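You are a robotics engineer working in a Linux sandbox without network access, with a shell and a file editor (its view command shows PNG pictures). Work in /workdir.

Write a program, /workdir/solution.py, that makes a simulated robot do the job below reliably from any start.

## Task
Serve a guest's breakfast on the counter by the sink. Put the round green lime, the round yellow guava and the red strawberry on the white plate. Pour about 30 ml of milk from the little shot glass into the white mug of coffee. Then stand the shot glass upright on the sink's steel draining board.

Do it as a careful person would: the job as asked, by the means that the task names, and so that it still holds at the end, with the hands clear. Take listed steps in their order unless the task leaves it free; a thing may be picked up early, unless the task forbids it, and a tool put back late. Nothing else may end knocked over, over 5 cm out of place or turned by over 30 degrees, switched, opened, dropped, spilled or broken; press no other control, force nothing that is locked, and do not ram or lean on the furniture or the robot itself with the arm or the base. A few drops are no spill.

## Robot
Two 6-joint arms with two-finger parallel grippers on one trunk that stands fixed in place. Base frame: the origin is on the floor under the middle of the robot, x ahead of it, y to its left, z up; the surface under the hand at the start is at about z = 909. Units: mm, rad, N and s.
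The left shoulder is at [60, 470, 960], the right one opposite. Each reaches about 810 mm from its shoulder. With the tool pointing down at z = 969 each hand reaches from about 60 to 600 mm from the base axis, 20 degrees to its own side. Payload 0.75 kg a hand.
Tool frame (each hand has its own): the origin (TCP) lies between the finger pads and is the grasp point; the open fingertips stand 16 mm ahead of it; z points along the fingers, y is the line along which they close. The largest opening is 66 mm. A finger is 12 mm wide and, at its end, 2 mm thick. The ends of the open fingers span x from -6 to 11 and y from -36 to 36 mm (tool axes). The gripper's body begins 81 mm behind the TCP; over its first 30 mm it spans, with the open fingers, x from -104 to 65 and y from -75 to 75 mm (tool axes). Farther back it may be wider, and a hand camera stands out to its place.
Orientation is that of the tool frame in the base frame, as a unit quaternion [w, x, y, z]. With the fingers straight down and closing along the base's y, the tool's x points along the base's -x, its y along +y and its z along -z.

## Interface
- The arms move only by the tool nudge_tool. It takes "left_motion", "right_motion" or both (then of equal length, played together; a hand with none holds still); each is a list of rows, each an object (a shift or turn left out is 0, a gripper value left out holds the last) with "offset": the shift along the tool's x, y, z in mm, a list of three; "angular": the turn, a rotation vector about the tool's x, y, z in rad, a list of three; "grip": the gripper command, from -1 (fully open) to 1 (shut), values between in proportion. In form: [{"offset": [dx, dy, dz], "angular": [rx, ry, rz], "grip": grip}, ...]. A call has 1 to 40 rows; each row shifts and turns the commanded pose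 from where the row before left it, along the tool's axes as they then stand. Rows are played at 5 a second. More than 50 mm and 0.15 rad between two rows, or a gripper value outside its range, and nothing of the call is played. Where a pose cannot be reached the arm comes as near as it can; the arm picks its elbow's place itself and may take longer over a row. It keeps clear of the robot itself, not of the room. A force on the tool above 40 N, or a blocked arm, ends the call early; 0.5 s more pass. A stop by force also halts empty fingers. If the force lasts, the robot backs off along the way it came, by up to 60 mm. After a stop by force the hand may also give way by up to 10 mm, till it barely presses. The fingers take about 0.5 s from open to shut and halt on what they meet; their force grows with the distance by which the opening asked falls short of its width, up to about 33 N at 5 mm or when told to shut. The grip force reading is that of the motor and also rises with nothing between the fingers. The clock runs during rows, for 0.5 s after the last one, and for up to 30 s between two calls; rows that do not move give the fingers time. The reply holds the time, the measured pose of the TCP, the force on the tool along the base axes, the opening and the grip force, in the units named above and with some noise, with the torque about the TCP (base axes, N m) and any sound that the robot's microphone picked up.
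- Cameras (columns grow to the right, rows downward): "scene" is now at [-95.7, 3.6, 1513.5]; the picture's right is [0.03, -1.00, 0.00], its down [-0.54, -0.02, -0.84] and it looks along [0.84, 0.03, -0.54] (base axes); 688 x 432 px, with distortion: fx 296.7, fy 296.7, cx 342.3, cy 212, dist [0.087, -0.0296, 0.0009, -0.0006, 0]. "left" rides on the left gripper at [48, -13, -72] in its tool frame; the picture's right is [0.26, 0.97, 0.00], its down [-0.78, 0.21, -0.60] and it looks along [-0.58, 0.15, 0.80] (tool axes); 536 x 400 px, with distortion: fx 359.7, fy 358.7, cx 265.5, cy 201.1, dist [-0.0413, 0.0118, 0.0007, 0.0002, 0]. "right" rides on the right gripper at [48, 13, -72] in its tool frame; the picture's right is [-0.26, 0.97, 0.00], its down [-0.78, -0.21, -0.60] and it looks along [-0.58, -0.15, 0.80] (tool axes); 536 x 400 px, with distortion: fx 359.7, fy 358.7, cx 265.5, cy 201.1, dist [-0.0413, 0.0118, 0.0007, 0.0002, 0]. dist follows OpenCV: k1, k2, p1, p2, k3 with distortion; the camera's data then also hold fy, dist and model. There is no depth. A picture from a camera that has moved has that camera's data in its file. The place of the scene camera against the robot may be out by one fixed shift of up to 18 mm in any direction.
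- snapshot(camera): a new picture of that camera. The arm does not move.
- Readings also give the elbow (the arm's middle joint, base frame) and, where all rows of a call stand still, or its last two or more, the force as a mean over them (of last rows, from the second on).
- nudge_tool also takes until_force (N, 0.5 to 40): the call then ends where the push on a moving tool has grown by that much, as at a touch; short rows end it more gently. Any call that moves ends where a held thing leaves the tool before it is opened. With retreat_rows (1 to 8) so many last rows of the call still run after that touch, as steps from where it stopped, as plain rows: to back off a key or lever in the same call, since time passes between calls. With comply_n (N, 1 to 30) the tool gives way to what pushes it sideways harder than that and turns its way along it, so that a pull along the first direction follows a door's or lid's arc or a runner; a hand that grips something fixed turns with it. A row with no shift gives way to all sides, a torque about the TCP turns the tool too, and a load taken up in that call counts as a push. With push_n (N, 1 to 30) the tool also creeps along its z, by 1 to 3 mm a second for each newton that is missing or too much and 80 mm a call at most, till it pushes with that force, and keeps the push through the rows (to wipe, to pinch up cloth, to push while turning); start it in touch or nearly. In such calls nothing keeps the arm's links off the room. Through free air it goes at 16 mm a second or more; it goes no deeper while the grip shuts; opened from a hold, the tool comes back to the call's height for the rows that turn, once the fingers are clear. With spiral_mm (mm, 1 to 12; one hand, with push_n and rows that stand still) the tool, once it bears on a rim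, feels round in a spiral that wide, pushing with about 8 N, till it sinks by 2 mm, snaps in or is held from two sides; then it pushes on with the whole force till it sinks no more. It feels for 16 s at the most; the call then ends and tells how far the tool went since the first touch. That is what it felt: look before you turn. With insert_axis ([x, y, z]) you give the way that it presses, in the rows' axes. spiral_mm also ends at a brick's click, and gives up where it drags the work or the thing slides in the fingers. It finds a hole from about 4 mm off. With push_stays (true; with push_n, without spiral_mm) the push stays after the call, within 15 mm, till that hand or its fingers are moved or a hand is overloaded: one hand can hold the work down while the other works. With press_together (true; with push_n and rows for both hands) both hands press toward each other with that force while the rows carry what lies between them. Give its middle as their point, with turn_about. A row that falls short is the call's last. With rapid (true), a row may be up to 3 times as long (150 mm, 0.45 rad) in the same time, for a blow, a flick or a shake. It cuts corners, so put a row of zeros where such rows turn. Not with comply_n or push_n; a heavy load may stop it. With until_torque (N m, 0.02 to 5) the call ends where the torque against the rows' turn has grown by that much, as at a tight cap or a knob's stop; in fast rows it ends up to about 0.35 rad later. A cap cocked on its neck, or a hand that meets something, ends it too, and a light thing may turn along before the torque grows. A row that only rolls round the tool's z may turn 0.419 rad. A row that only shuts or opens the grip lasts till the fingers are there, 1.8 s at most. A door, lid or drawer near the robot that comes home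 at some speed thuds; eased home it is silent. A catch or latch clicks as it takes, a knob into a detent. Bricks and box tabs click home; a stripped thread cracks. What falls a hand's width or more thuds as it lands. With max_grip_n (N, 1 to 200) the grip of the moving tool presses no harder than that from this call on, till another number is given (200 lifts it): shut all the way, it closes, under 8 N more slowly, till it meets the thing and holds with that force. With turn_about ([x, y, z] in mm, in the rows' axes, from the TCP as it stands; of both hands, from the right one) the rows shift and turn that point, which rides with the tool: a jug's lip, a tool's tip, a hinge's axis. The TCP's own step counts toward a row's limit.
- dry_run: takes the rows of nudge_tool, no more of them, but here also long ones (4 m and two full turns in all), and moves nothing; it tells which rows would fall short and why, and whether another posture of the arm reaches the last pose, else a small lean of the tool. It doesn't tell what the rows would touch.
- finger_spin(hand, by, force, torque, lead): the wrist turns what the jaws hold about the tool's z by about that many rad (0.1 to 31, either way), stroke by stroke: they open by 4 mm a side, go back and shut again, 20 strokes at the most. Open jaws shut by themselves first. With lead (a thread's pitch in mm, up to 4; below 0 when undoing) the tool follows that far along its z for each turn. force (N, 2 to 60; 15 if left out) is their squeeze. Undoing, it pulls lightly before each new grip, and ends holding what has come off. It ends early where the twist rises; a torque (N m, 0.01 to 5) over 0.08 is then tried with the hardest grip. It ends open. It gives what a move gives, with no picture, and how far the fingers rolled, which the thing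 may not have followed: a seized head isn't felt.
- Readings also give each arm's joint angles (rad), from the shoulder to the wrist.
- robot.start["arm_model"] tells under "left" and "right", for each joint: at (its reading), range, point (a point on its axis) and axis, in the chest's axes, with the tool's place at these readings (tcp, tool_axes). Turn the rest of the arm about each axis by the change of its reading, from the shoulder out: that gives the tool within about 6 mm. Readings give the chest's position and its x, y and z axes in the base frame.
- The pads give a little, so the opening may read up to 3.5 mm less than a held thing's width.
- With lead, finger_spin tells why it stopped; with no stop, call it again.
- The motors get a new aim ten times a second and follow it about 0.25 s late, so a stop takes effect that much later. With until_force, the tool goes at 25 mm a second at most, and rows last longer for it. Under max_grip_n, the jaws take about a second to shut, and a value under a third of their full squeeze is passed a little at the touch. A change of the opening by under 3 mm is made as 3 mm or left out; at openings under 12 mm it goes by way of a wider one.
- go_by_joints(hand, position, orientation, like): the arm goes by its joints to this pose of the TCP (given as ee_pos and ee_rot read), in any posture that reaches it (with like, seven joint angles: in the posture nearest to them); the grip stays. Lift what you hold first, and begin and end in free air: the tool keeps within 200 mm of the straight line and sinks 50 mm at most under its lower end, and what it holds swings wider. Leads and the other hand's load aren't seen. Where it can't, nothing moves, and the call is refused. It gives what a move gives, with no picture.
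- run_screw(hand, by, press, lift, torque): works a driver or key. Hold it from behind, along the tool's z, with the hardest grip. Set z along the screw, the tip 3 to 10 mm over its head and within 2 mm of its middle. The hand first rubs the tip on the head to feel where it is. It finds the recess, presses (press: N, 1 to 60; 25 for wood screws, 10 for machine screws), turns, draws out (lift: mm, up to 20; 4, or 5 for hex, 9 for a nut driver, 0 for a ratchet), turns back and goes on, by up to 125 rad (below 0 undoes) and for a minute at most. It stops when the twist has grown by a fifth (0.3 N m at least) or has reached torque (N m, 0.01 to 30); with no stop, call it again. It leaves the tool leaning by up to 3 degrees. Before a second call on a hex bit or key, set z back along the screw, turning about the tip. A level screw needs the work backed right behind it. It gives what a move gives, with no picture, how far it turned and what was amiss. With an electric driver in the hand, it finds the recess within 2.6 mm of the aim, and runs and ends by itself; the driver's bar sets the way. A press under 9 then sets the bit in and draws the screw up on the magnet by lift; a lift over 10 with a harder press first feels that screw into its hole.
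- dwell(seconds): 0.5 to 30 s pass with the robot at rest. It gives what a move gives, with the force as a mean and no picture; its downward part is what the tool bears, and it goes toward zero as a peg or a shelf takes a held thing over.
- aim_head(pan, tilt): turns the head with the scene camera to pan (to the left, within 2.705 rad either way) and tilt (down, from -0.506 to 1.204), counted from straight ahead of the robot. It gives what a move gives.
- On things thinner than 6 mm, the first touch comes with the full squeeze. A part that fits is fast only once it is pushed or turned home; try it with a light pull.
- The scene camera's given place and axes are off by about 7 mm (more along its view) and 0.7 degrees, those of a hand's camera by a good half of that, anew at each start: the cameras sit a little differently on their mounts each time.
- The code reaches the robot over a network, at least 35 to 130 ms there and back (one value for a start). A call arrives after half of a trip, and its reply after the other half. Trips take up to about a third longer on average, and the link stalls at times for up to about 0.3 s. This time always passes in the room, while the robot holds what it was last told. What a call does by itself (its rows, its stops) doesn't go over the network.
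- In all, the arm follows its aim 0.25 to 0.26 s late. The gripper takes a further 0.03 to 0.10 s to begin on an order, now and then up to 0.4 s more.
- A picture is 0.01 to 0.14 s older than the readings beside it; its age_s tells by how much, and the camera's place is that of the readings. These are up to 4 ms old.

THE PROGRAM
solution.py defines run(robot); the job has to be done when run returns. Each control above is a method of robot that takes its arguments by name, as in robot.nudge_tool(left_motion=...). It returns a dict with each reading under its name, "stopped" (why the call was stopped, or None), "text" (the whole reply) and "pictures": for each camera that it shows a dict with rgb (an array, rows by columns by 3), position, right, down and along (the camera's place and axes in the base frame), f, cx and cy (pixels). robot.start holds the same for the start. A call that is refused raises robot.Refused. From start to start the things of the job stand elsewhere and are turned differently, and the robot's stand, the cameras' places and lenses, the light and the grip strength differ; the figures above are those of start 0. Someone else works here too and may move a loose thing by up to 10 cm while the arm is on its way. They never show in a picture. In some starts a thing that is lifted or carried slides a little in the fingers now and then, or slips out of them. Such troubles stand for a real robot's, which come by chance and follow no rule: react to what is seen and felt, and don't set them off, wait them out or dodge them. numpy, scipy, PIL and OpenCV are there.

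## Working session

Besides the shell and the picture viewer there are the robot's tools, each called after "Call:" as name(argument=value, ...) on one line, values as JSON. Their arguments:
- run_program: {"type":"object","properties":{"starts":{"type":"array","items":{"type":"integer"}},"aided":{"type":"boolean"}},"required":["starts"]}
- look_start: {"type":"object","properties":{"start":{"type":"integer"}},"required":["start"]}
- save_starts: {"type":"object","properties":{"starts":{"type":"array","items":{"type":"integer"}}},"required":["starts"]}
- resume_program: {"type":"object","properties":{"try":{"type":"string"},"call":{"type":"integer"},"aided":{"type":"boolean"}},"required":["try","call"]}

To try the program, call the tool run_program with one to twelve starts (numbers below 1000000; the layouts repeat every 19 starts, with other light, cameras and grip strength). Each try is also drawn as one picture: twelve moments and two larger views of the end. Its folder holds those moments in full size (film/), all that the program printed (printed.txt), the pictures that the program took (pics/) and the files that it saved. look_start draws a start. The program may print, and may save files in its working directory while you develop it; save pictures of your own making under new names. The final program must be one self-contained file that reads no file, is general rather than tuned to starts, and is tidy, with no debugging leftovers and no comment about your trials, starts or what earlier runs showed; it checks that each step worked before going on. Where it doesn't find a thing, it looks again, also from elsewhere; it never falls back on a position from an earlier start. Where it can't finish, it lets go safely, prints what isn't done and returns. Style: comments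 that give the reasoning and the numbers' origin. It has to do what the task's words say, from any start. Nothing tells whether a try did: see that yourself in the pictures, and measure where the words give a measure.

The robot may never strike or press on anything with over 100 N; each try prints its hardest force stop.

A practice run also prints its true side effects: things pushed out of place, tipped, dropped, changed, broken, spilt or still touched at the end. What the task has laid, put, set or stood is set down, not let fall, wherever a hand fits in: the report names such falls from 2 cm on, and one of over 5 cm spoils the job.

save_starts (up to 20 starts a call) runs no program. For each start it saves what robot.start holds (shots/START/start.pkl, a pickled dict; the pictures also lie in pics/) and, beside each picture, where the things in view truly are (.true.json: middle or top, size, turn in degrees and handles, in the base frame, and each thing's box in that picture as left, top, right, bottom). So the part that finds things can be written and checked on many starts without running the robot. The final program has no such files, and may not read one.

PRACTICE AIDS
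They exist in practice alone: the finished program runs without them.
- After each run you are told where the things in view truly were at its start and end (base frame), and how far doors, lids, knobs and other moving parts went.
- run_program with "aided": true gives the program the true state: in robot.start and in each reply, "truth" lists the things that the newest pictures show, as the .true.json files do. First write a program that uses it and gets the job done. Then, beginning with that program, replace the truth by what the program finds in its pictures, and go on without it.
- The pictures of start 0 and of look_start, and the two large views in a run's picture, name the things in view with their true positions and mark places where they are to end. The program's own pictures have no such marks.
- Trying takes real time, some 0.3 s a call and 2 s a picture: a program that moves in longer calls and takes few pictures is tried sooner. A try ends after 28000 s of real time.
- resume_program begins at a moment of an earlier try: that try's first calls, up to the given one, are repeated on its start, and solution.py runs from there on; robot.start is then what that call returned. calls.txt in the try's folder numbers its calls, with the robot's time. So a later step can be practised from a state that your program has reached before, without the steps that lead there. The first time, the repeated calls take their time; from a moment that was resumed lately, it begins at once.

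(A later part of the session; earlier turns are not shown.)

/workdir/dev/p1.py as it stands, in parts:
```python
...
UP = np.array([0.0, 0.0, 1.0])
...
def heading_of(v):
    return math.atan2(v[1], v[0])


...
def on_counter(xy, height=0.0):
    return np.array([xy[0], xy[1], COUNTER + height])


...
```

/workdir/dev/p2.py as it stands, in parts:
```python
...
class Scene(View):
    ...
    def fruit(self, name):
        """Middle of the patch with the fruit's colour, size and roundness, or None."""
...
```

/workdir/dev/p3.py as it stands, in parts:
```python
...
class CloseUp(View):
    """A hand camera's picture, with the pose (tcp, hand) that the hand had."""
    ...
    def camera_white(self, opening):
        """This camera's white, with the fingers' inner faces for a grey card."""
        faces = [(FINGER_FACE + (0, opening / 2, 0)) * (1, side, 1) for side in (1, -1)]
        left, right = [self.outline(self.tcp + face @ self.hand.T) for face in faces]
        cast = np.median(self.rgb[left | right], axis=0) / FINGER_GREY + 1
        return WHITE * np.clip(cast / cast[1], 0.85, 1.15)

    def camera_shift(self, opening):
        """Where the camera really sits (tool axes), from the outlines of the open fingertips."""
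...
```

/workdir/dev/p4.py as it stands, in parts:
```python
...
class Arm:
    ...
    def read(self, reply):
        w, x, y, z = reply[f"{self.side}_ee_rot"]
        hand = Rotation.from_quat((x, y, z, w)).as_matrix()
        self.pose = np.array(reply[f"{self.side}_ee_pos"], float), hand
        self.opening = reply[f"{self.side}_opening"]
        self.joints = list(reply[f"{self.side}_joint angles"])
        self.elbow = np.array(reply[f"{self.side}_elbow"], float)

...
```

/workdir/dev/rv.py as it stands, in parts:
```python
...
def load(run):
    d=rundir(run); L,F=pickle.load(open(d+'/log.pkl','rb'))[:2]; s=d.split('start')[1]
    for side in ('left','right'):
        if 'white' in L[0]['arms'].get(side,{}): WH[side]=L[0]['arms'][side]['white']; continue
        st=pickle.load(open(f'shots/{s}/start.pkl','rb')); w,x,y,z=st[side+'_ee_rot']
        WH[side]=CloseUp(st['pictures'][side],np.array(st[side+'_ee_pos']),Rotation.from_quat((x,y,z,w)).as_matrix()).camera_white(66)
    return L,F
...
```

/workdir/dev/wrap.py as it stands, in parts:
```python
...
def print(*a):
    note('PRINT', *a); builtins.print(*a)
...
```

Call:
run_program(starts=[60,61,62,63,64,65,66,67,68,69])

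```text
start 60: the program ran to its end; ended at 140 s after 119 calls; force stops 0; side effects: none; picture: runs/041_start60/film.png
truly, at the start (base frame, mm): strawberry middle [386.0, -267.0, 937.0], turned 33.0 degrees; side plate top [323.0, -124.0, 931.0], turned 177.0 degrees; guava middle [387.0, -401.0, 946.0], turned 71.0 degrees; lime middle [268.0, -285.0, 944.0], turned -88.0 degrees; shot glass middle [285.0, 178.0, 963.0], turned -169.0 degrees; coffee mug middle [410.0, 101.0, 967.0], turned 104.0 degrees; draining board top [410.0, 335.0, 923.0], turned -90.0 degrees; lid middle [505.0, 247.0, 1158.0], turned -115.0 degrees; side plate middle [323.0, -124.0, 935.0], turned 177.0 degrees; small plate dial middle [472.0, -155.0, 974.0], turned to 0.0 degrees (shut 0.0, open 240.0); water bottle middle [505.0, 247.0, 1043.0], turned -115.0 degrees; large plate dial middle [472.0, -365.0, 974.0], turned to 0.0 degrees (shut 0.0, open 240.0); lid middle [512.0, 172.0, 1158.0], turned -85.0 degrees; water bottle middle [512.0, 172.0, 1043.0], turned -85.0 degrees; hot plate middle [590.0, -250.0, 957.0], turned -90.0 degrees; tap spout middle [687.0, 596.0, 1097.0], turned to 0.0 degrees (shut -60.0, open 45.0)
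truly, at the end (base frame, mm): strawberry middle [299.0, -143.0, 947.0], turned 60.0 degrees; side plate top [323.0, -124.0, 931.0], turned 177.0 degrees; guava middle [346.0, -153.0, 954.0], turned 136.0 degrees; lime middle [325.0, -95.0, 952.0], turned -90.0 degrees; shot glass middle [408.0, 338.0, 963.0], turned -135.0 degrees; coffee mug middle [410.0, 101.0, 967.0], turned 104.0 degrees; draining board top [410.0, 335.0, 923.0], turned -90.0 degrees; sponge middle [350.0, -590.0, 939.0]; large plate dial middle [472.0, -365.0, 974.0], turned to 0.0 degrees (shut 0.0, open 240.0); hot plate plug middle [480.0, -547.0, 940.0], turned 104.0 degrees; lid middle [505.0, 247.0, 1158.0], turned -115.0 degrees; water bottle middle [505.0, 247.0, 1043.0], turned -115.0 degrees; lid middle [512.0, 172.0, 1158.0], turned -85.0 degrees; water bottle middle [512.0, 172.0, 1043.0], turned -85.0 degrees; small plate dial middle [472.0, -155.0, 974.0], turned to 0.0 degrees (shut 0.0, open 240.0); tap spout middle [687.0, 596.0, 1097.0], turned to 0.0 degrees (shut -60.0, open 45.0)
truly, parts that move: small plate dial turns from 0 (shut) to 240 (open) degrees: 0 at the start, 0 to 0 on the way, 0 at the end; large plate dial turns from 0 (shut) to 240 (open) degrees: 0 at the start, 0 to 0 on the way, 0 at the end; tap spout turns from -60 (shut) to 45 (open) degrees: 0 at the start, 0 to 0 on the way, 0 at the end; coffee maker lid turns from 0 (shut) to 88 (open) degrees: -0 at the start, -0 to -0 on the way, -0 at the end
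Breakfast is served, with 29 ml of milk in the coffee.

start 61: the program ran to its end; ended at 154 s after 120 calls; force stops 0; side effects: none; picture: runs/041_start61/film.png
truly, at the start (base frame, mm): strawberry middle [362.0, -557.0, 937.0], turned -91.0 degrees; side plate top [440.0, -200.0, 931.0], turned -90.0 degrees; guava middle [451.0, -359.0, 946.0], turned 97.0 degrees; lime middle [375.0, -372.0, 944.0], turned 173.0 degrees; shot glass middle [389.0, 77.0, 963.0], turned -12.0 degrees; coffee mug middle [432.0, -26.0, 967.0], turned -81.0 degrees; draining board top [510.0, 235.0, 923.0], turned -90.0 degrees; side plate middle [440.0, -200.0, 935.0], turned -90.0 degrees; small plate dial middle [572.0, -255.0, 974.0], turned to 0.0 degrees (shut 0.0, open 240.0); lid middle [605.0, 147.0, 1158.0], turned -115.0 degrees
truly, at the end (base frame, mm): strawberry middle [416.0, -229.0, 946.0], turned -12.0 degrees; side plate top [440.0, -200.0, 931.0], turned -90.0 degrees; guava middle [461.0, -227.0, 954.0], turned 117.0 degrees; lime middle [434.0, -171.0, 952.0], turned 180.0 degrees; shot glass middle [508.0, 235.0, 963.0], turned 6.0 degrees; coffee mug middle [432.0, -26.0, 967.0], turned -81.0 degrees; draining board top [510.0, 235.0, 923.0], turned -90.0 degrees; large plate dial middle [572.0, -465.0, 974.0], turned to 0.0 degrees (shut 0.0, open 240.0); sponge middle [450.0, -690.0, 939.0]; side plate middle [440.0, -200.0, 935.0], turned -90.0 degrees; small plate dial middle [572.0, -255.0, 974.0], turned to 0.0 degrees (shut 0.0, open 240.0); hot plate plug middle [580.0, -646.0, 940.0], turned 104.0 degrees; lid middle [605.0, 147.0, 1158.0], turned -115.0 degrees
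truly, parts that move: small plate dial turns from 0 (shut) to 240 (open) degrees: 0 at the start, 0 to 0 on the way, 0 at the end; large plate dial turns from 0 (shut) to 240 (open) degrees: 0 at the start, 0 to 0 on the way, 0 at the end; coffee maker lid turns from 0 (shut) to 88 (open) degrees: -0 at the start, -0 to -0 on the way, -0 at the end; tap spout turns from -60 (shut) to 45 (open) degrees: 0 at the start, 0 to 0 on the way, 0 at the end
Breakfast is served, with 30 ml of milk in the coffee.

start 62: the program ran to its end; ended at 154 s after 115 calls; force stops 0; side effects: none; picture: runs/041_start62/film.png
truly, at the start (base frame, mm): strawberry middle [302.0, -498.0, 937.0], turned -27.0 degrees; side plate top [340.0, -200.0, 931.0], turned -90.0 degrees; guava middle [365.0, -381.0, 946.0], turned -19.0 degrees; lime middle [387.0, -448.0, 944.0], turned 89.0 degrees; shot glass middle [361.0, 84.0, 963.0], turned -113.0 degrees; coffee mug middle [379.0, -19.0, 967.0], turned -23.0 degrees; draining board top [410.0, 235.0, 923.0], turned -90.0 degrees; small plate dial middle [472.0, -255.0, 974.0], turned to 0.0 degrees (shut 0.0, open 240.0); side plate middle [340.0, -200.0, 935.0], turned -90.0 degrees; large plate dial middle [472.0, -465.0, 974.0], turned to 0.0 degrees (shut 0.0, open 240.0); lid middle [505.0, 147.0, 1158.0], turned -115.0 degrees; tap spout middle [687.0, 496.0, 1097.0], turned to 0.0 degrees (shut -60.0, open 45.0); hot plate middle [590.0, -350.0, 957.0], turned -90.0 degrees; water bottle middle [505.0, 147.0, 1043.0], turned -115.0 degrees; lid middle [512.0, 72.0, 1158.0], turned -85.0 degrees; sink stopper middle [550.0, 765.0, 937.0], turned -90.0 degrees
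truly, at the end (base frame, mm): strawberry middle [314.0, -216.0, 945.0], turned 24.0 degrees; side plate top [340.0, -200.0, 931.0], turned -90.0 degrees; guava middle [358.0, -233.0, 954.0], turned 18.0 degrees; lime middle [366.0, -180.0, 952.0], turned 68.0 degrees; shot glass middle [398.0, 234.0, 963.0], turned -97.0 degrees; coffee mug middle [379.0, -19.0, 967.0], turned -23.0 degrees; draining board top [410.0, 235.0, 923.0], turned -90.0 degrees; large plate dial middle [472.0, -465.0, 974.0], turned to 0.0 degrees (shut 0.0, open 240.0); sponge middle [350.0, -690.0, 939.0]; hot plate plug middle [480.0, -647.0, 940.0], turned 104.0 degrees; small plate dial middle [472.0, -255.0, 974.0], turned to 0.0 degrees (shut 0.0, open 240.0); side plate middle [340.0, -200.0, 935.0], turned -90.0 degrees; hot plate middle [590.0, -350.0, 957.0], turned -90.0 degrees; lid middle [505.0, 147.0, 1158.0], turned -115.0 degrees; tap spout middle [687.0, 496.0, 1097.0], turned to 0.0 degrees (shut -60.0, open 45.0); water bottle middle [505.0, 147.0, 1043.0], turned -115.0 degrees
truly, parts that move: small plate dial turns from 0 (shut) to 240 (open) degrees: 0 at the start, 0 to 0 on the way, 0 at the end; large plate dial turns from 0 (shut) to 240 (open) degrees: 0 at the start, 0 to 0 on the way, 0 at the end; tap spout turns from -60 (shut) to 45 (open) degrees: 0 at the start, 0 to 0 on the way, 0 at the end
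Looking for the lime again: it is not where it was.
Breakfast is served, with 30 ml of milk in the coffee.

start 63: the program ran to its end; ended at 146 s after 108 calls; force stops 0; side effects: none; picture: runs/041_start63/film.png
truly, at the start (base frame, mm): strawberry middle [449.0, -466.0, 937.0], turned 76.0 degrees; side plate top [440.0, -200.0, 931.0], turned -90.0 degrees; guava middle [455.0, -370.0, 946.0], turned -88.0 degrees; lime middle [383.0, -389.0, 944.0], turned 27.0 degrees; shot glass middle [383.0, 10.0, 963.0], turned -47.0 degrees; coffee mug middle [511.0, -47.0, 967.0], turned 1.0 degrees; draining board top [510.0, 235.0, 923.0], turned -90.0 degrees; side plate middle [440.0, -200.0, 935.0], turned -90.0 degrees; small plate dial middle [572.0, -255.0, 974.0], turned to 0.0 degrees (shut 0.0, open 240.0); lid middle [605.0, 147.0, 1158.0], turned -115.0 degrees
truly, at the end (base frame, mm): strawberry middle [412.0, -204.0, 945.0], turned 23.0 degrees; side plate top [440.0, -200.0, 931.0], turned -90.0 degrees; guava middle [461.0, -227.0, 954.0], turned -88.0 degrees; lime middle [453.0, -162.0, 952.0], turned 41.0 degrees; shot glass middle [512.0, 234.0, 963.0], turned -12.0 degrees; coffee mug middle [511.0, -47.0, 967.0], turned 1.0 degrees; draining board top [510.0, 235.0, 923.0], turned -90.0 degrees; large plate dial middle [572.0, -465.0, 974.0], turned to 0.0 degrees (shut 0.0, open 240.0); sponge middle [450.0, -690.0, 939.0]; side plate middle [440.0, -200.0, 935.0], turned -90.0 degrees; small plate dial middle [572.0, -255.0, 974.0], turned to 0.0 degrees (shut 0.0, open 240.0); hot plate plug middle [580.0, -647.0, 940.0], turned 104.0 degrees; lid middle [605.0, 147.0, 1158.0], turned -115.0 degrees
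truly, parts that move: small plate dial turns from 0 (shut) to 240 (open) degrees: 0 at the start, 0 to 0 on the way, 0 at the end; large plate dial turns from 0 (shut) to 240 (open) degrees: 0 at the start, 0 to 0 on the way, 0 at the end; coffee maker lid turns from 0 (shut) to 88 (open) degrees: -0 at the start, -0 to -0 on the way, -0 at the end; tap spout turns from -60 (shut) to 45 (open) degrees: 0 at the start, 0 to 0 on the way, 0 at the end; cold tap turns from 0 (shut) to 120 (open) degrees: 0 at the start, 0 to 0 on the way, 0 at the end
Breakfast is served, with 29 ml of milk in the coffee.

start 64: the program ran to its end; ended at 125 s after 99 calls; force stops 0; side effects: none; picture: runs/041_start64/film.png
truly, at the start (base frame, mm): strawberry middle [360.0, -437.0, 937.0], turned 15.0 degrees; side plate top [390.0, -100.0, 931.0], turned -90.0 degrees; guava middle [382.0, -342.0, 946.0], turned -14.0 degrees; lime middle [387.0, -244.0, 944.0], turned -153.0 degrees; shot glass middle [420.0, 208.0, 963.0], turned -85.0 degrees; coffee mug middle [374.0, 94.0, 967.0], turned -64.0 degrees; draining board top [460.0, 335.0, 923.0], turned -90.0 degrees; sponge middle [400.0, -590.0, 939.0]; large plate dial middle [522.0, -365.0, 974.0], turned to 0.0 degrees (shut 0.0, open 240.0); hot plate plug middle [530.0, -546.0, 940.0], turned 104.0 degrees; lid middle [555.0, 247.0, 1158.0], turned -115.0 degrees; water bottle middle [555.0, 247.0, 1043.0], turned -115.0 degrees; lid middle [562.0, 172.0, 1158.0], turned -85.0 degrees; water bottle middle [562.0, 172.0, 1043.0], turned -85.0 degrees; small plate dial middle [522.0, -155.0, 974.0], turned to 0.0 degrees (shut 0.0, open 240.0); side plate middle [390.0, -100.0, 935.0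], turned -90.0 degrees
truly, at the end (base frame, mm): strawberry middle [365.0, -116.0, 945.0], turned 25.0 degrees; side plate top [390.0, -99.0, 931.0], turned -90.0 degrees; guava middle [421.0, -104.0, 954.0], turned 46.0 degrees; lime middle [392.0, -62.0, 952.0], turned -134.0 degrees; shot glass middle [460.0, 341.0, 963.0], turned -54.0 degrees; coffee mug middle [374.0, 94.0, 967.0], turned -64.0 degrees; draining board top [460.0, 335.0, 923.0], turned -90.0 degrees; sponge middle [400.0, -590.0, 939.0]; large plate dial middle [522.0, -365.0, 974.0], turned to 0.0 degrees (shut 0.0, open 240.0); hot plate plug middle [530.0, -546.0, 940.0], turned 104.0 degrees; lid middle [555.0, 247.0, 1158.0], turned -115.0 degrees; water bottle middle [555.0, 247.0, 1043.0], turned -115.0 degrees; lid middle [562.0, 172.0, 1158.0], turned -85.0 degrees; water bottle middle [562.0, 172.0, 1043.0], turned -85.0 degrees; small plate dial middle [522.0, -155.0, 974.0], turned to 0.0 degrees (shut 0.0, open 240.0); side plate middle [390.0, -99.0, 935.0], turned -90.0 degrees
truly, parts that move: large plate dial turns from 0 (shut) to 240 (open) degrees: 0 at the start, 0 to 0 on the way, 0 at the end; small plate dial turns from 0 (shut) to 240 (open) degrees: 0 at the start, 0 to 0 on the way, 0 at the end; coffee maker lid turns from 0 (shut) to 88 (open) degrees: -0 at the start, -0 to -0 on the way, -0 at the end; tap spout turns from -60 (shut) to 45 (open) degrees: 0 at the start, 0 to 0 on the way, 0 at the end
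Breakfast is served, with 29 ml of milk in the coffee.

start 65: the program ran to its end; ended at 136 s after 100 calls; force stops 0; side effects: none; picture: runs/041_start65/film.png
truly, at the start (base frame, mm): strawberry middle [477.0, -478.0, 937.0], turned -69.0 degrees; side plate top [533.0, -112.0, 931.0], turned 4.0 degrees; guava middle [609.0, -328.0, 946.0], turned -125.0 degrees; lime middle [495.0, -280.0, 944.0], turned -14.0 degrees; shot glass middle [594.0, 164.0, 963.0], turned -51.0 degrees; coffee mug middle [567.0, 54.0, 967.0], turned 6.0 degrees; draining board top [610.0, 335.0, 923.0], turned -90.0 degrees; sponge middle [550.0, -590.0, 939.0]; large plate dial middle [672.0, -365.0, 974.0], turned to 0.0 degrees (shut 0.0, open 240.0); hot plate plug middle [680.0, -546.0, 940.0], turned 104.0 degrees
truly, at the end (base frame, mm): strawberry middle [501.0, -121.0, 945.0], turned -35.0 degrees; side plate top [533.0, -109.0, 931.0], turned 5.0 degrees; guava middle [535.0, -139.0, 954.0], turned -74.0 degrees; lime middle [531.0, -73.0, 952.0], turned 65.0 degrees; shot glass middle [605.0, 331.0, 963.0], turned -35.0 degrees; coffee mug middle [567.0, 54.0, 967.0], turned 6.0 degrees; draining board top [610.0, 335.0, 923.0], turned -90.0 degrees; sponge middle [550.0, -590.0, 939.0]; large plate dial middle [672.0, -365.0, 974.0], turned to 0.0 degrees (shut 0.0, open 240.0); hot plate plug middle [680.0, -546.0, 940.0], turned 104.0 degrees
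truly, parts that move: large plate dial turns from 0 (shut) to 240 (open) degrees: 0 at the start, 0 to 0 on the way, 0 at the end; small plate dial turns from 0 (shut) to 240 (open) degrees: 0 at the start, 0 to 0 on the way, 0 at the end; coffee maker lid turns from 0 (shut) to 88 (open) degrees: -0 at the start, -0 to -0 on the way, -0 at the end; tap spout turns from -60 (shut) to 45 (open) degrees: 0 at the start, 0 to 0 on the way, 0 at the end
Breakfast is served, with 28 ml of milk in the coffee.

start 66: the program ran to its end; ended at 148 s after 119 calls; force stops 0; side effects: none; picture: runs/041_start66/film.png
truly, at the start (base frame, mm): strawberry middle [328.0, -436.0, 937.0], turned 108.0 degrees; side plate top [377.0, -115.0, 931.0], turned -2.0 degrees; guava middle [444.0, -419.0, 946.0], turned -168.0 degrees; lime middle [398.0, -267.0, 944.0], turned 162.0 degrees; shot glass middle [388.0, 159.0, 963.0], turned -122.0 degrees; coffee mug middle [457.0, 50.0, 967.0], turned 0.0 degrees; draining board top [460.0, 285.0, 923.0], turned -90.0 degrees; side plate middle [377.0, -115.0, 935.0], turned -2.0 degrees; small plate dial middle [522.0, -205.0, 974.0], turned to 0.0 degrees (shut 0.0, open 240.0); lid middle [555.0, 197.0, 1158.0], turned -115.0 degrees; water bottle middle [555.0, 197.0, 1043.0], turned -115.0 degrees; large plate dial middle [522.0, -415.0, 974.0], turned to 0.0 degrees (shut 0.0, open 240.0); lid middle [562.0, 122.0, 1158.0], turned -85.0 degrees; tap spout middle [737.0, 546.0, 1097.0], turned to 0.0 degrees (shut -60.0, open 45.0)
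truly, at the end (base frame, mm): strawberry middle [349.0, -103.0, 946.0], turned -157.0 degrees; side plate top [377.0, -115.0, 931.0], turned -2.0 degrees; guava middle [397.0, -136.0, 954.0], turned -114.0 degrees; lime middle [376.0, -77.0, 952.0], turned -175.0 degrees; shot glass middle [472.0, 291.0, 963.0], turned -101.0 degrees; coffee mug middle [457.0, 50.0, 967.0], turned 0.0 degrees; draining board top [460.0, 285.0, 923.0], turned -90.0 degrees; large plate dial middle [522.0, -415.0, 974.0], turned to 0.0 degrees (shut 0.0, open 240.0); sponge middle [400.0, -640.0, 939.0]; hot plate plug middle [530.0, -597.0, 940.0], turned 104.0 degrees; lid middle [555.0, 197.0, 1158.0], turned -115.0 degrees; small plate dial middle [522.0, -205.0, 974.0], turned to 0.0 degrees (shut 0.0, open 240.0); water bottle middle [555.0, 197.0, 1043.0], turned -115.0 degrees; side plate middle [377.0, -115.0, 935.0], turned -2.0 degrees; lid middle [562.0, 122.0, 1158.0], turned -85.0 degrees; hot plate middle [640.0, -300.0, 957.0], turned -90.0 degrees
truly, parts that move: small plate dial turns from 0 (shut) to 240 (open) degrees: 0 at the start, 0 to 0 on the way, 0 at the end; large plate dial turns from 0 (shut) to 240 (open) degrees: 0 at the start, 0 to 0 on the way, 0 at the end; tap spout turns from -60 (shut) to 45 (open) degrees: 0 at the start, 0 to 0 on the way, 0 at the end; coffee maker lid turns from 0 (shut) to 88 (open) degrees: -0 at the start, -0 to -0 on the way, -0 at the end
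Breakfast is served, with 30 ml of milk in the coffee.

start 67: the program ran to its end; ended at 157 s after 121 calls; force stops 0; side effects: none; picture: runs/041_start67/film.png
truly, at the start (base frame, mm): strawberry middle [457.0, -371.0, 937.0], turned 129.0 degrees; side plate top [425.0, -91.0, 931.0], turned 6.0 degrees; guava middle [504.0, -247.0, 946.0], turned 79.0 degrees; lime middle [430.0, -230.0, 944.0], turned 1.0 degrees; shot glass middle [457.0, 207.0, 963.0], turned -141.0 degrees; coffee mug middle [445.0, 92.0, 967.0], turned -18.0 degrees; draining board top [510.0, 335.0, 923.0], turned -90.0 degrees; sponge middle [450.0, -590.0, 939.0]; large plate dial middle [572.0, -365.0, 974.0], turned to 0.0 degrees (shut 0.0, open 240.0); hot plate plug middle [580.0, -546.0, 940.0], turned 104.0 degrees; lid middle [605.0, 247.0, 1158.0], turned -115.0 degrees; water bottle middle [605.0, 247.0, 1043.0], turned -115.0 degrees; lid middle [612.0, 172.0, 1158.0], turned -85.0 degrees
truly, at the end (base frame, mm): strawberry middle [429.0, -116.0, 945.0], turned -81.0 degrees; side plate top [425.0, -91.0, 931.0], turned 7.0 degrees; guava middle [461.0, -95.0, 954.0], turned 49.0 degrees; lime middle [404.0, -85.0, 951.0], turned -35.0 degrees; shot glass middle [510.0, 336.0, 963.0], turned -125.0 degrees; coffee mug middle [445.0, 92.0, 967.0], turned -18.0 degrees; draining board top [510.0, 335.0, 923.0], turned -90.0 degrees; sponge middle [450.0, -590.0, 939.0]; large plate dial middle [572.0, -365.0, 974.0], turned to 0.0 degrees (shut 0.0, open 240.0); hot plate plug middle [580.0, -546.0, 940.0], turned 104.0 degrees; lid middle [605.0, 247.0, 1158.0], turned -115.0 degrees; water bottle middle [605.0, 247.0, 1043.0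], turned -115.0 degrees; lid middle [612.0, 172.0, 1158.0], turned -85.0 degrees
truly, parts that move: large plate dial turns from 0 (shut) to 240 (open) degrees: 0 at the start, 0 to 0 on the way, 0 at the end; small plate dial turns from 0 (shut) to 240 (open) degrees: 0 at the start, 0 to 0 on the way, 0 at the end; coffee maker lid turns from 0 (shut) to 88 (open) degrees: -0 at the start, -0 to -0 on the way, -0 at the end; tap spout turns from -60 (shut) to 45 (open) degrees: 0 at the start, 0 to 0 on the way, 0 at the end
Breakfast is served, with 28 ml of milk in the coffee.

start 68: the program ran to its end; ended at 142 s after 104 calls; force stops 0; side effects: none; picture: runs/041_start68/film.png
truly, at the start (base frame, mm): strawberry middle [440.0, -468.0, 937.0], turned -13.0 degrees; side plate top [383.0, -232.0, 931.0], turned -3.0 degrees; guava middle [360.0, -462.0, 946.0], turned 106.0 degrees; lime middle [331.0, -385.0, 944.0], turned -167.0 degrees; shot glass middle [337.0, 104.0, 963.0], turned -66.0 degrees; coffee mug middle [405.0, -2.0, 967.0], turned 150.0 degrees; draining board top [460.0, 235.0, 923.0], turned -90.0 degrees; side plate middle [383.0, -232.0, 935.0], turned -3.0 degrees; small plate dial middle [522.0, -255.0, 974.0], turned to 0.0 degrees (shut 0.0, open 240.0); lid middle [555.0, 147.0, 1158.0], turned -115.0 degrees; large plate dial middle [522.0, -465.0, 974.0], turned to 0.0 degrees (shut 0.0, open 240.0); lid middle [562.0, 72.0, 1158.0], turned -85.0 degrees; water bottle middle [555.0, 147.0, 1043.0], turned -115.0 degrees; tap spout middle [737.0, 496.0, 1097.0], turned to 0.0 degrees (shut -60.0, open 45.0)
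truly, at the end (base frame, mm): strawberry middle [361.0, -250.0, 945.0], turned -4.0 degrees; side plate top [383.0, -231.0, 931.0], turned -3.0 degrees; guava middle [410.0, -244.0, 954.0], turned 122.0 degrees; lime middle [378.0, -197.0, 952.0], turned -159.0 degrees; shot glass middle [453.0, 234.0, 963.0], turned -44.0 degrees; coffee mug middle [405.0, -2.0, 967.0], turned 150.0 degrees; draining board top [460.0, 235.0, 923.0], turned -90.0 degrees; large plate dial middle [522.0, -465.0, 974.0], turned to 0.0 degrees (shut 0.0, open 240.0); sponge middle [400.0, -690.0, 939.0]; side plate middle [383.0, -231.0, 935.0], turned -3.0 degrees; hot plate plug middle [530.0, -647.0, 940.0], turned 104.0 degrees; small plate dial middle [522.0, -255.0, 974.0], turned to 0.0 degrees (shut 0.0, open 240.0); lid middle [555.0, 147.0, 1158.0], turned -115.0 degrees; hot plate middle [640.0, -350.0, 957.0], turned -90.0 degrees; water bottle middle [555.0, 147.0, 1043.0], turned -115.0 degrees; tap spout middle [737.0, 496.0, 1097.0], turned to 0.0 degrees (shut -60.0, open 45.0)
truly, parts that move: small plate dial turns from 0 (shut) to 240 (open) degrees: 0 at the start, 0 to 0 on the way, 0 at the end; large plate dial turns from 0 (shut) to 240 (open) degrees: 0 at the start, 0 to 0 on the way, 0 at the end; tap spout turns from -60 (shut) to 45 (open) degrees: 0 at the start, 0 to 0 on the way, 0 at the end
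Breakfast is served, with 30 ml of milk in the coffee.

start 69: the program ran to its end; ended at 153 s after 113 calls; force stops 0; side effects: none; picture: runs/041_start69/film.png
truly, at the start (base frame, mm): strawberry middle [318.0, -584.0, 937.0], turned -131.0 degrees; side plate top [390.0, -200.0, 931.0], turned -90.0 degrees; guava middle [450.0, -425.0, 946.0], turned 67.0 degrees; lime middle [331.0, -346.0, 944.0], turned 46.0 degrees; shot glass middle [330.0, 35.0, 963.0], turned -37.0 degrees; coffee mug middle [456.0, 0.0, 967.0], turned 72.0 degrees; draining board top [460.0, 235.0, 923.0], turned -90.0 degrees; side plate middle [390.0, -200.0, 935.0], turned -90.0 degrees; small plate dial middle [522.0, -255.0, 974.0], turned to 0.0 degrees (shut 0.0, open 240.0); large plate dial middle [522.0, -465.0, 974.0], turned to 0.0 degrees (shut 0.0, open 240.0); lid middle [555.0, 147.0, 1158.0], turned -115.0 degrees; water bottle middle [555.0, 147.0, 1043.0], turned -115.0 degrees; tap spout middle [737.0, 496.0, 1097.0], turned to 0.0 degrees (shut -60.0, open 45.0)
truly, at the end (base frame, mm): strawberry middle [366.0, -231.0, 945.0], turned -51.0 degrees; side plate top [390.0, -200.0, 931.0], turned -90.0 degrees; guava middle [411.0, -234.0, 954.0], turned 126.0 degrees; lime middle [391.0, -169.0, 952.0], turned 51.0 degrees; shot glass middle [467.0, 233.0, 963.0], turned -10.0 degrees; coffee mug middle [456.0, 0.0, 967.0], turned 72.0 degrees; draining board top [460.0, 235.0, 923.0], turned -90.0 degrees; large plate dial middle [522.0, -465.0, 974.0], turned to 0.0 degrees (shut 0.0, open 240.0); sponge middle [400.0, -690.0, 939.0]; small plate dial middle [522.0, -255.0, 974.0], turned to 0.0 degrees (shut 0.0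, open 240.0); hot plate plug middle [530.0, -647.0, 940.0], turned 104.0 degrees; side plate middle [390.0, -200.0, 935.0], turned -90.0 degrees; lid middle [555.0, 147.0, 1158.0], turned -115.0 degrees; hot plate middle [640.0, -350.0, 957.0], turned -90.0 degrees; water bottle middle [555.0, 147.0, 1043.0], turned -115.0 degrees; tap spout middle [737.0, 496.0, 1097.0], turned to 0.0 degrees (shut -60.0, open 45.0)
truly, parts that move: small plate dial turns from 0 (shut) to 240 (open) degrees: 0 at the start, 0 to 0 on the way, 0 at the end; large plate dial turns from 0 (shut) to 240 (open) degrees: 0 at the start, 0 to 0 on the way, 0 at the end; tap spout turns from -60 (shut) to 45 (open) degrees: 0 at the start, 0 to 0 on the way, 0 at the end; coffee maker lid turns from 0 (shut) to 88 (open) degrees: -0 at the start, -0 to -0 on the way, -0 at the end
Breakfast is served, with 31 ml of milk in the coffee.
```

```bash
cd /workdir && cmp solution.py sol_041.py && echo same && cat > dev/vend.py <<'EOF'
# first and last look of the left hand at the standing glass, and the last scene picture
import sys,glob,cv2,numpy as np
ims=[]
for d in sorted(glob.glob(f'runs/{int(sys.argv[1]):03d}_start*')):
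    last=sorted(glob.glob(d+'/pics/*_left.png'))[-1]; sc=sorted(glob.glob(d+'/pics/*_scene.png'))[-1]
    a=cv2.imread(last)[::-1,::-1][60:400,130:400]; b=cv2.resize(cv2.imread(sc)[60:290,130:470],(502,340))
    im=np.ascontiguousarray(np.hstack([a,b])); t=d.split('start')[1]
    cv2.putText(im,t,(3,18),0,.7,(0,0,0),4); cv2.putText(im,t,(3,18),0,.7,(0,255,255),1); ims.append(im)
ims+=[ims[0]*0]*(-len(ims)%2)
cv2.imwrite('pics/a.png',np.vstack([np.hstack(ims[i:i+2]) for i in range(0,len(ims),2)]))
EOF
python3 dev/vend.py 41; ls runs/041_start62/pics | grep png | head -14 | tr '\n' ' '
```

```text
same
000_left.png 000_right.png 000_scene.png 005_scene.png 007_right.png 010_right.png 017_scene.png 019_right.png 022_right.png 025_right.png 029_right.png 034_scene.png 035_right.png 043_scene.png 
```

View /workdir/pics/a.png

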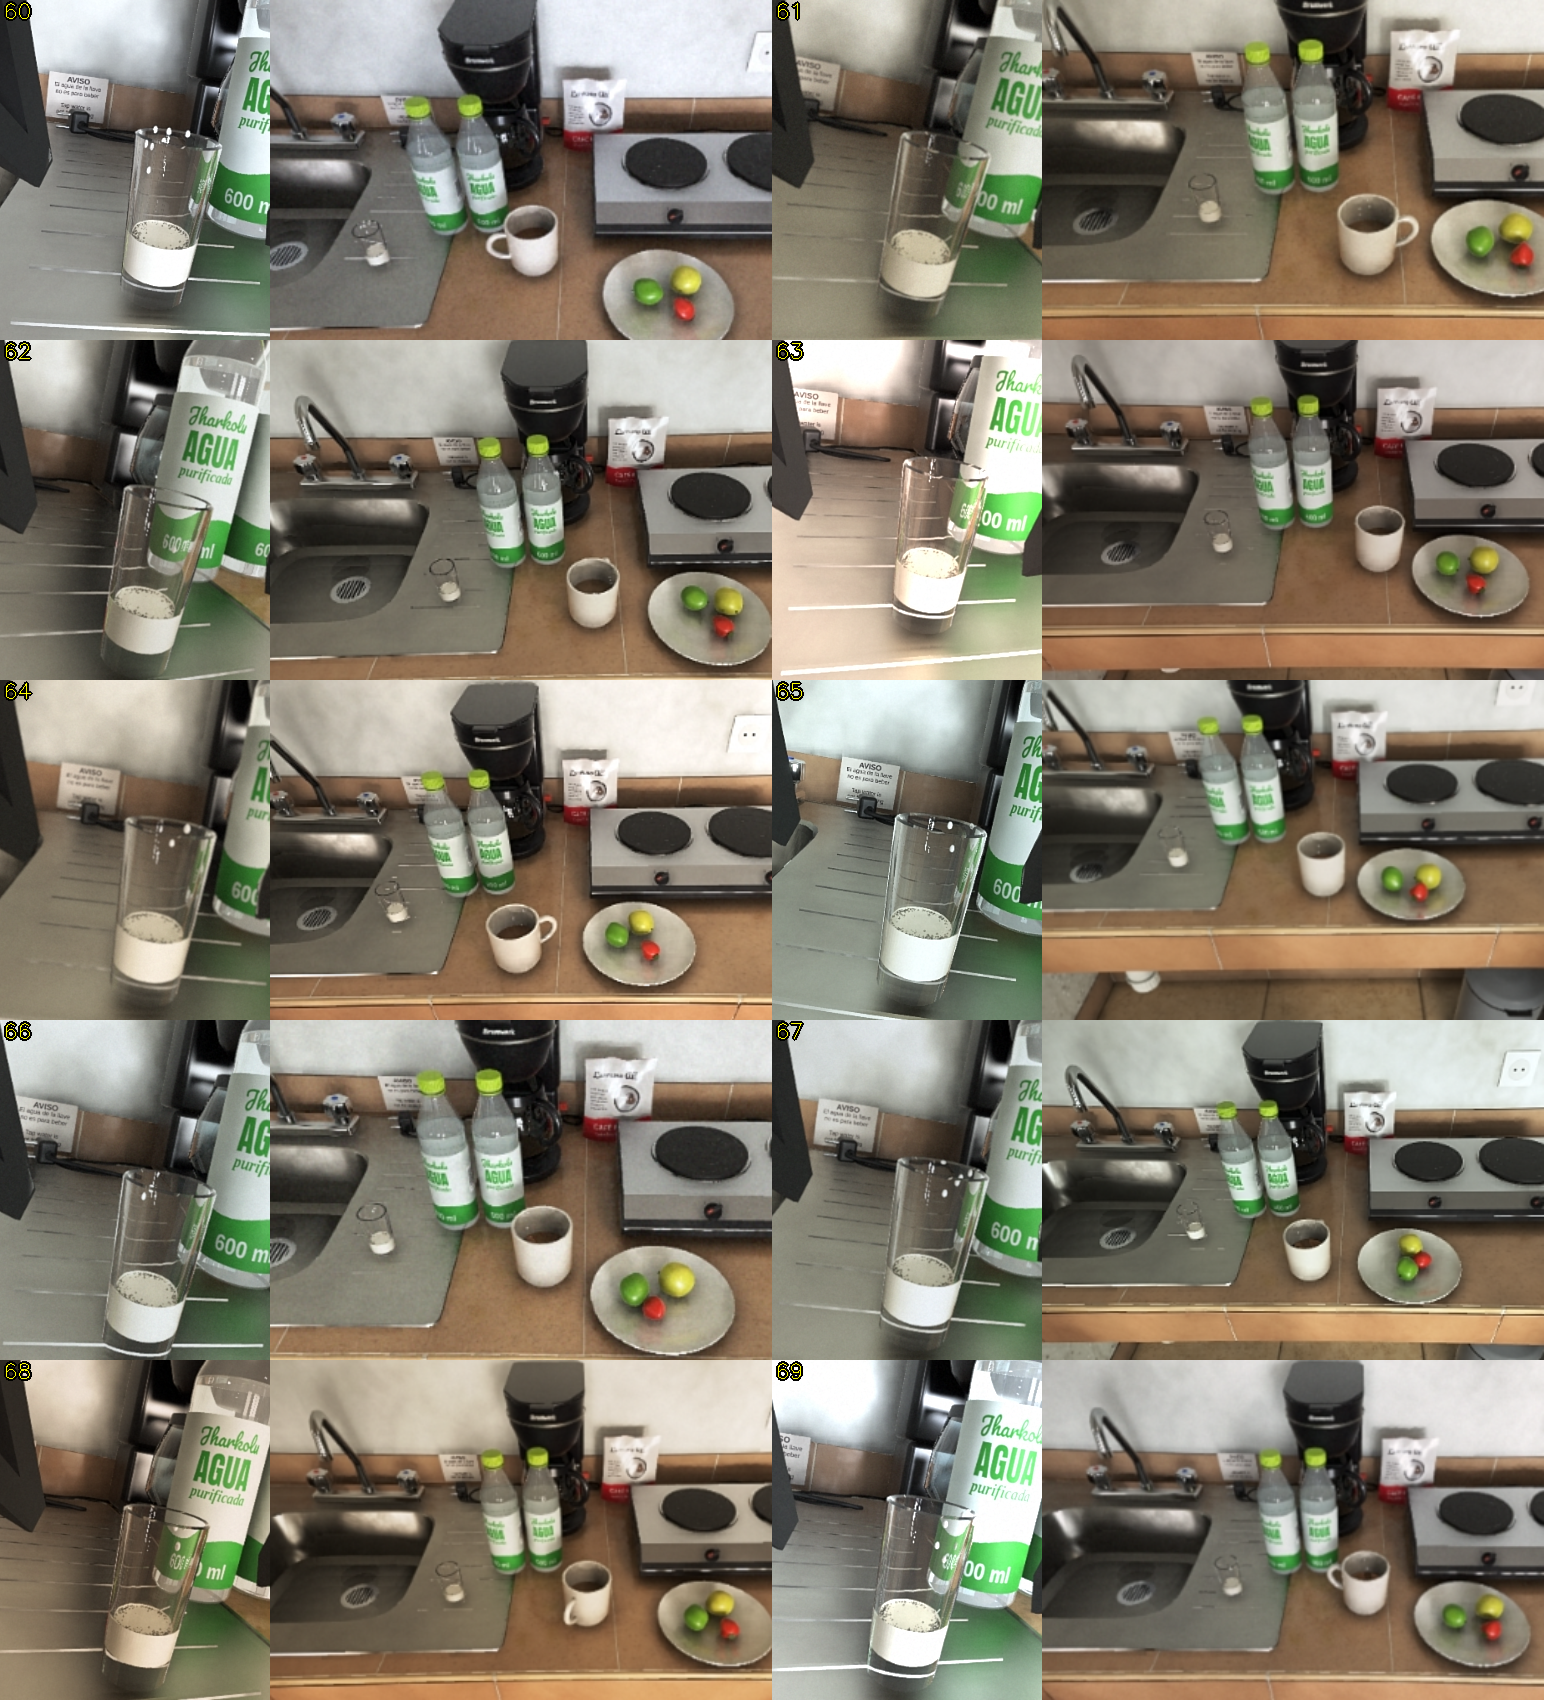

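```bash
cd /workdir && python3 - <<'EOF'
import cv2,numpy as np
D='runs/041_start62/pics/'
ims=[cv2.resize(cv2.imread(D+n+'.png')[150:330,380:620],(536,400)) if 'scene' in n else cv2.imread(D+n+'.png') for n in('005_scene','007_right','010_right','017_scene')]
cv2.imwrite('pics/a.png',cv2.resize(np.hstack(ims),None,fx=.75,fy=.75))
EOF
sed -n 1,20p runs/041_start62/calls.txt | tr '\n' '|'
```

```text
1 0.9 s go_by_joints|2 2.7 s nudge_tool|3 3.5 s go_by_joints|4 4.9 s aim_head|5 5.0 s snapshot|6 8.9 s nudge_tool|7 9.1 s snapshot|8 13.3 s nudge_tool|9 13.4 s snapshot|10 14.3 s nudge_tool|11 16.0 s nudge_tool|12 18.6 s dwell|13 20.5 s nudge_tool|14 21.7 s aim_head|15 21.8 s snapshot|16 25.2 s nudge_tool|17 25.3 s snapshot|18 27.3 s nudge_tool|19 27.4 s snapshot|20 29.6 s nudge_tool|
```

View /workdir/pics/a.png

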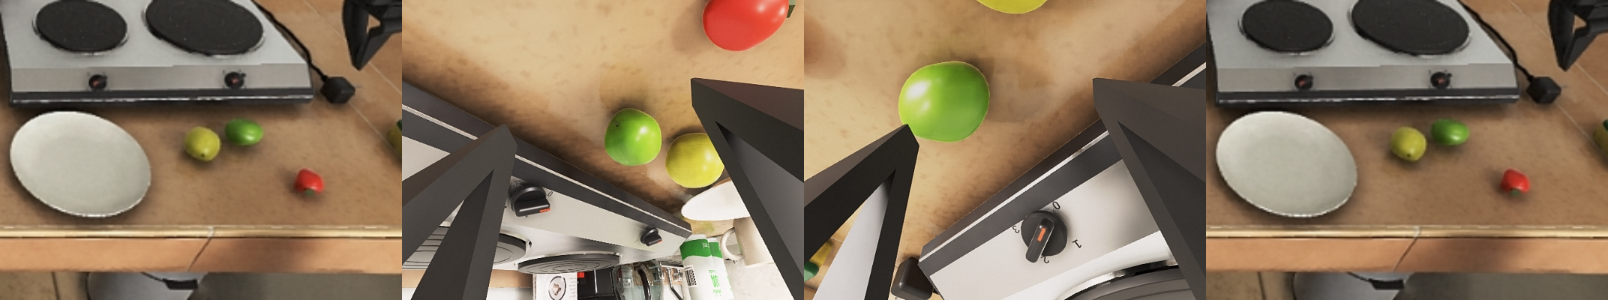

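```bash
cd /workdir && cat > dev/tlook.py <<'EOF'
exec(open('dev/rv.py').read())
from PIL import Image
d0=pickle.load(open('shots/0/start.pkl','rb')); w,x,y,z=d0['right_ee_rot']; H0=Rotation.from_quat((x,y,z,w)).as_matrix(); p=d0['pictures']['right']
M=H0.T@np.stack([p['right'],p['down'],p['along']],1); OFF=(np.array(p['position'])-d0['right_ee_pos'])@H0
def pic(f):
    p=json.load(open(f+'.json')); p['rgb']=np.array(Image.open(f+'.png').convert('RGB'))
    hand=Rotation.from_matrix(np.stack([p['right'],p['down'],p['along']],1)@M.T).as_matrix(); return p,np.array(p['position'])-hand@OFF,hand
D='runs/041_start62/pics/'; white=CloseUp(*pic(D+'000_right')).camera_white(66); true=on_counter((387,-448))
for n in('007','010','019','022','025','029'):
    p,t,h=pic(D+n+'_right'); sh=CloseUp(p,t,h).camera_shift(66)[0]; r=CloseUp(p,t,h,sh,white).fruit('lime',true,0)
    print(n,'pitch %.0f heading %.0f'%(math.degrees(math.asin(-h[2,2])),math.degrees(heading_of(np.cross(h[:,1],UP)))),'err',(r[0]-true)[:2].round(1))
for d in sorted(glob.glob('runs/041_*')):
    P=[pic(f[:-4]) for f in sorted(glob.glob(d+'/pics/*_right.png'))[1:]]
    print(d[-2:],[int(round(math.degrees(math.asin(np.clip(-h[2,2],-1,1))))) for p,t,h in P])
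EOF
python3 dev/tlook.py
```

```text
007 pitch 63 heading 62 err [28.9 17.7]
010 pitch 90 heading -39 err [-3.   4.2]
019 pitch 63 heading 62 err [27.8 17. ]
022 pitch 75 heading 96 err [ 2.6 11.3]
025 pitch 75 heading 96 err [-1.2  3.6]
029 pitch 75 heading 96 err [0.1 4.3]
60 [90, 90, 90, 90, 90, 90, 90, 90, 90, 90, 90, 90, 89, 62]
61 [90, 89, 90, 90, 90, 90, 90, 90, 90, 90, 90, 90, 62]
62 [63, 90, 63, 75, 75, 75, 90, 90, 90, 90, 90, 90, 90, 90, 90, 90]
63 [90, 90, 90, 76, 90, 90, 90, 90, 90, 90, 90, 76]
64 [90, 90, 90, 76, 90, 90, 90, 90, 76, 90, 90, 90, 75]
65 [75, 90, 90, 51, 62, 62, 62, 63, 90, 90, 90, 51]
66 [90, 89, 89, 90, 76, 90, 90, 90, 89, 90, 90, 90, 90, 90, 62]
67 [90, 90, 89, 63, 62, 75, 75, 76, 90, 90, 90, 90, 63]
68 [90, 75, 76, 90, 90, 89, 90, 90, 90, 89, 90, 62]
69 [90, 90, 90, 89, 75, 75, 75, 75, 89, 90, 90, 90, 50]
```

```bash
cd /workdir && cat > /tmp/f.py <<'EOF'
import glob,re,numpy as np
A=[]
for f in sorted(glob.glob('runs/0[34]*/notes.txt')):
    sv=None; see=[]
    for l in open(f):
        if ' survey ' in l: sv={k:np.array([float(a),float(b)]) for k,a,b in re.findall(r'(\w\w) \[(-?\d+),(-?\d+)\]',l)}; see=[]
        m=re.search(r'see (\w+) err \[(\S+),(\S+)\]',l)
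        if m and sv:
            see.append(np.array([float(m[2]),float(m[3])]))
            if len(see)==3 and m[1][:2] in sv:
                s=sv[m[1][:2]]; n=np.linalg.norm; A.append((n(s-see[2]),n(see[0]-see[2]),n((s+see[0])/2-see[2]),n(see[1]-see[2]),n(s-see[0]),n(s-see[1])))
A=np.array(A); print(len(A))
for i,t in enumerate(('scene-final','far-final','mean-final','near-final','scene-far','scene-near')): print(t,np.percentile(A[:,i],(50,90,97,100)).round(1))
EOF
python3 /tmp/f.py
```

```text
72
scene-final [ 7.5 16.7 23.8 26.7]
far-final [ 4.9  7.2 13.4 16.4]
mean-final [ 4.5 10.1 12.1 16.8]
near-final [2.2 3.5 5.9 7.2]
scene-far [ 9.8 18.6 23.4 24.1]
scene-near [ 8.3 16.5 23.3 23.8]
```

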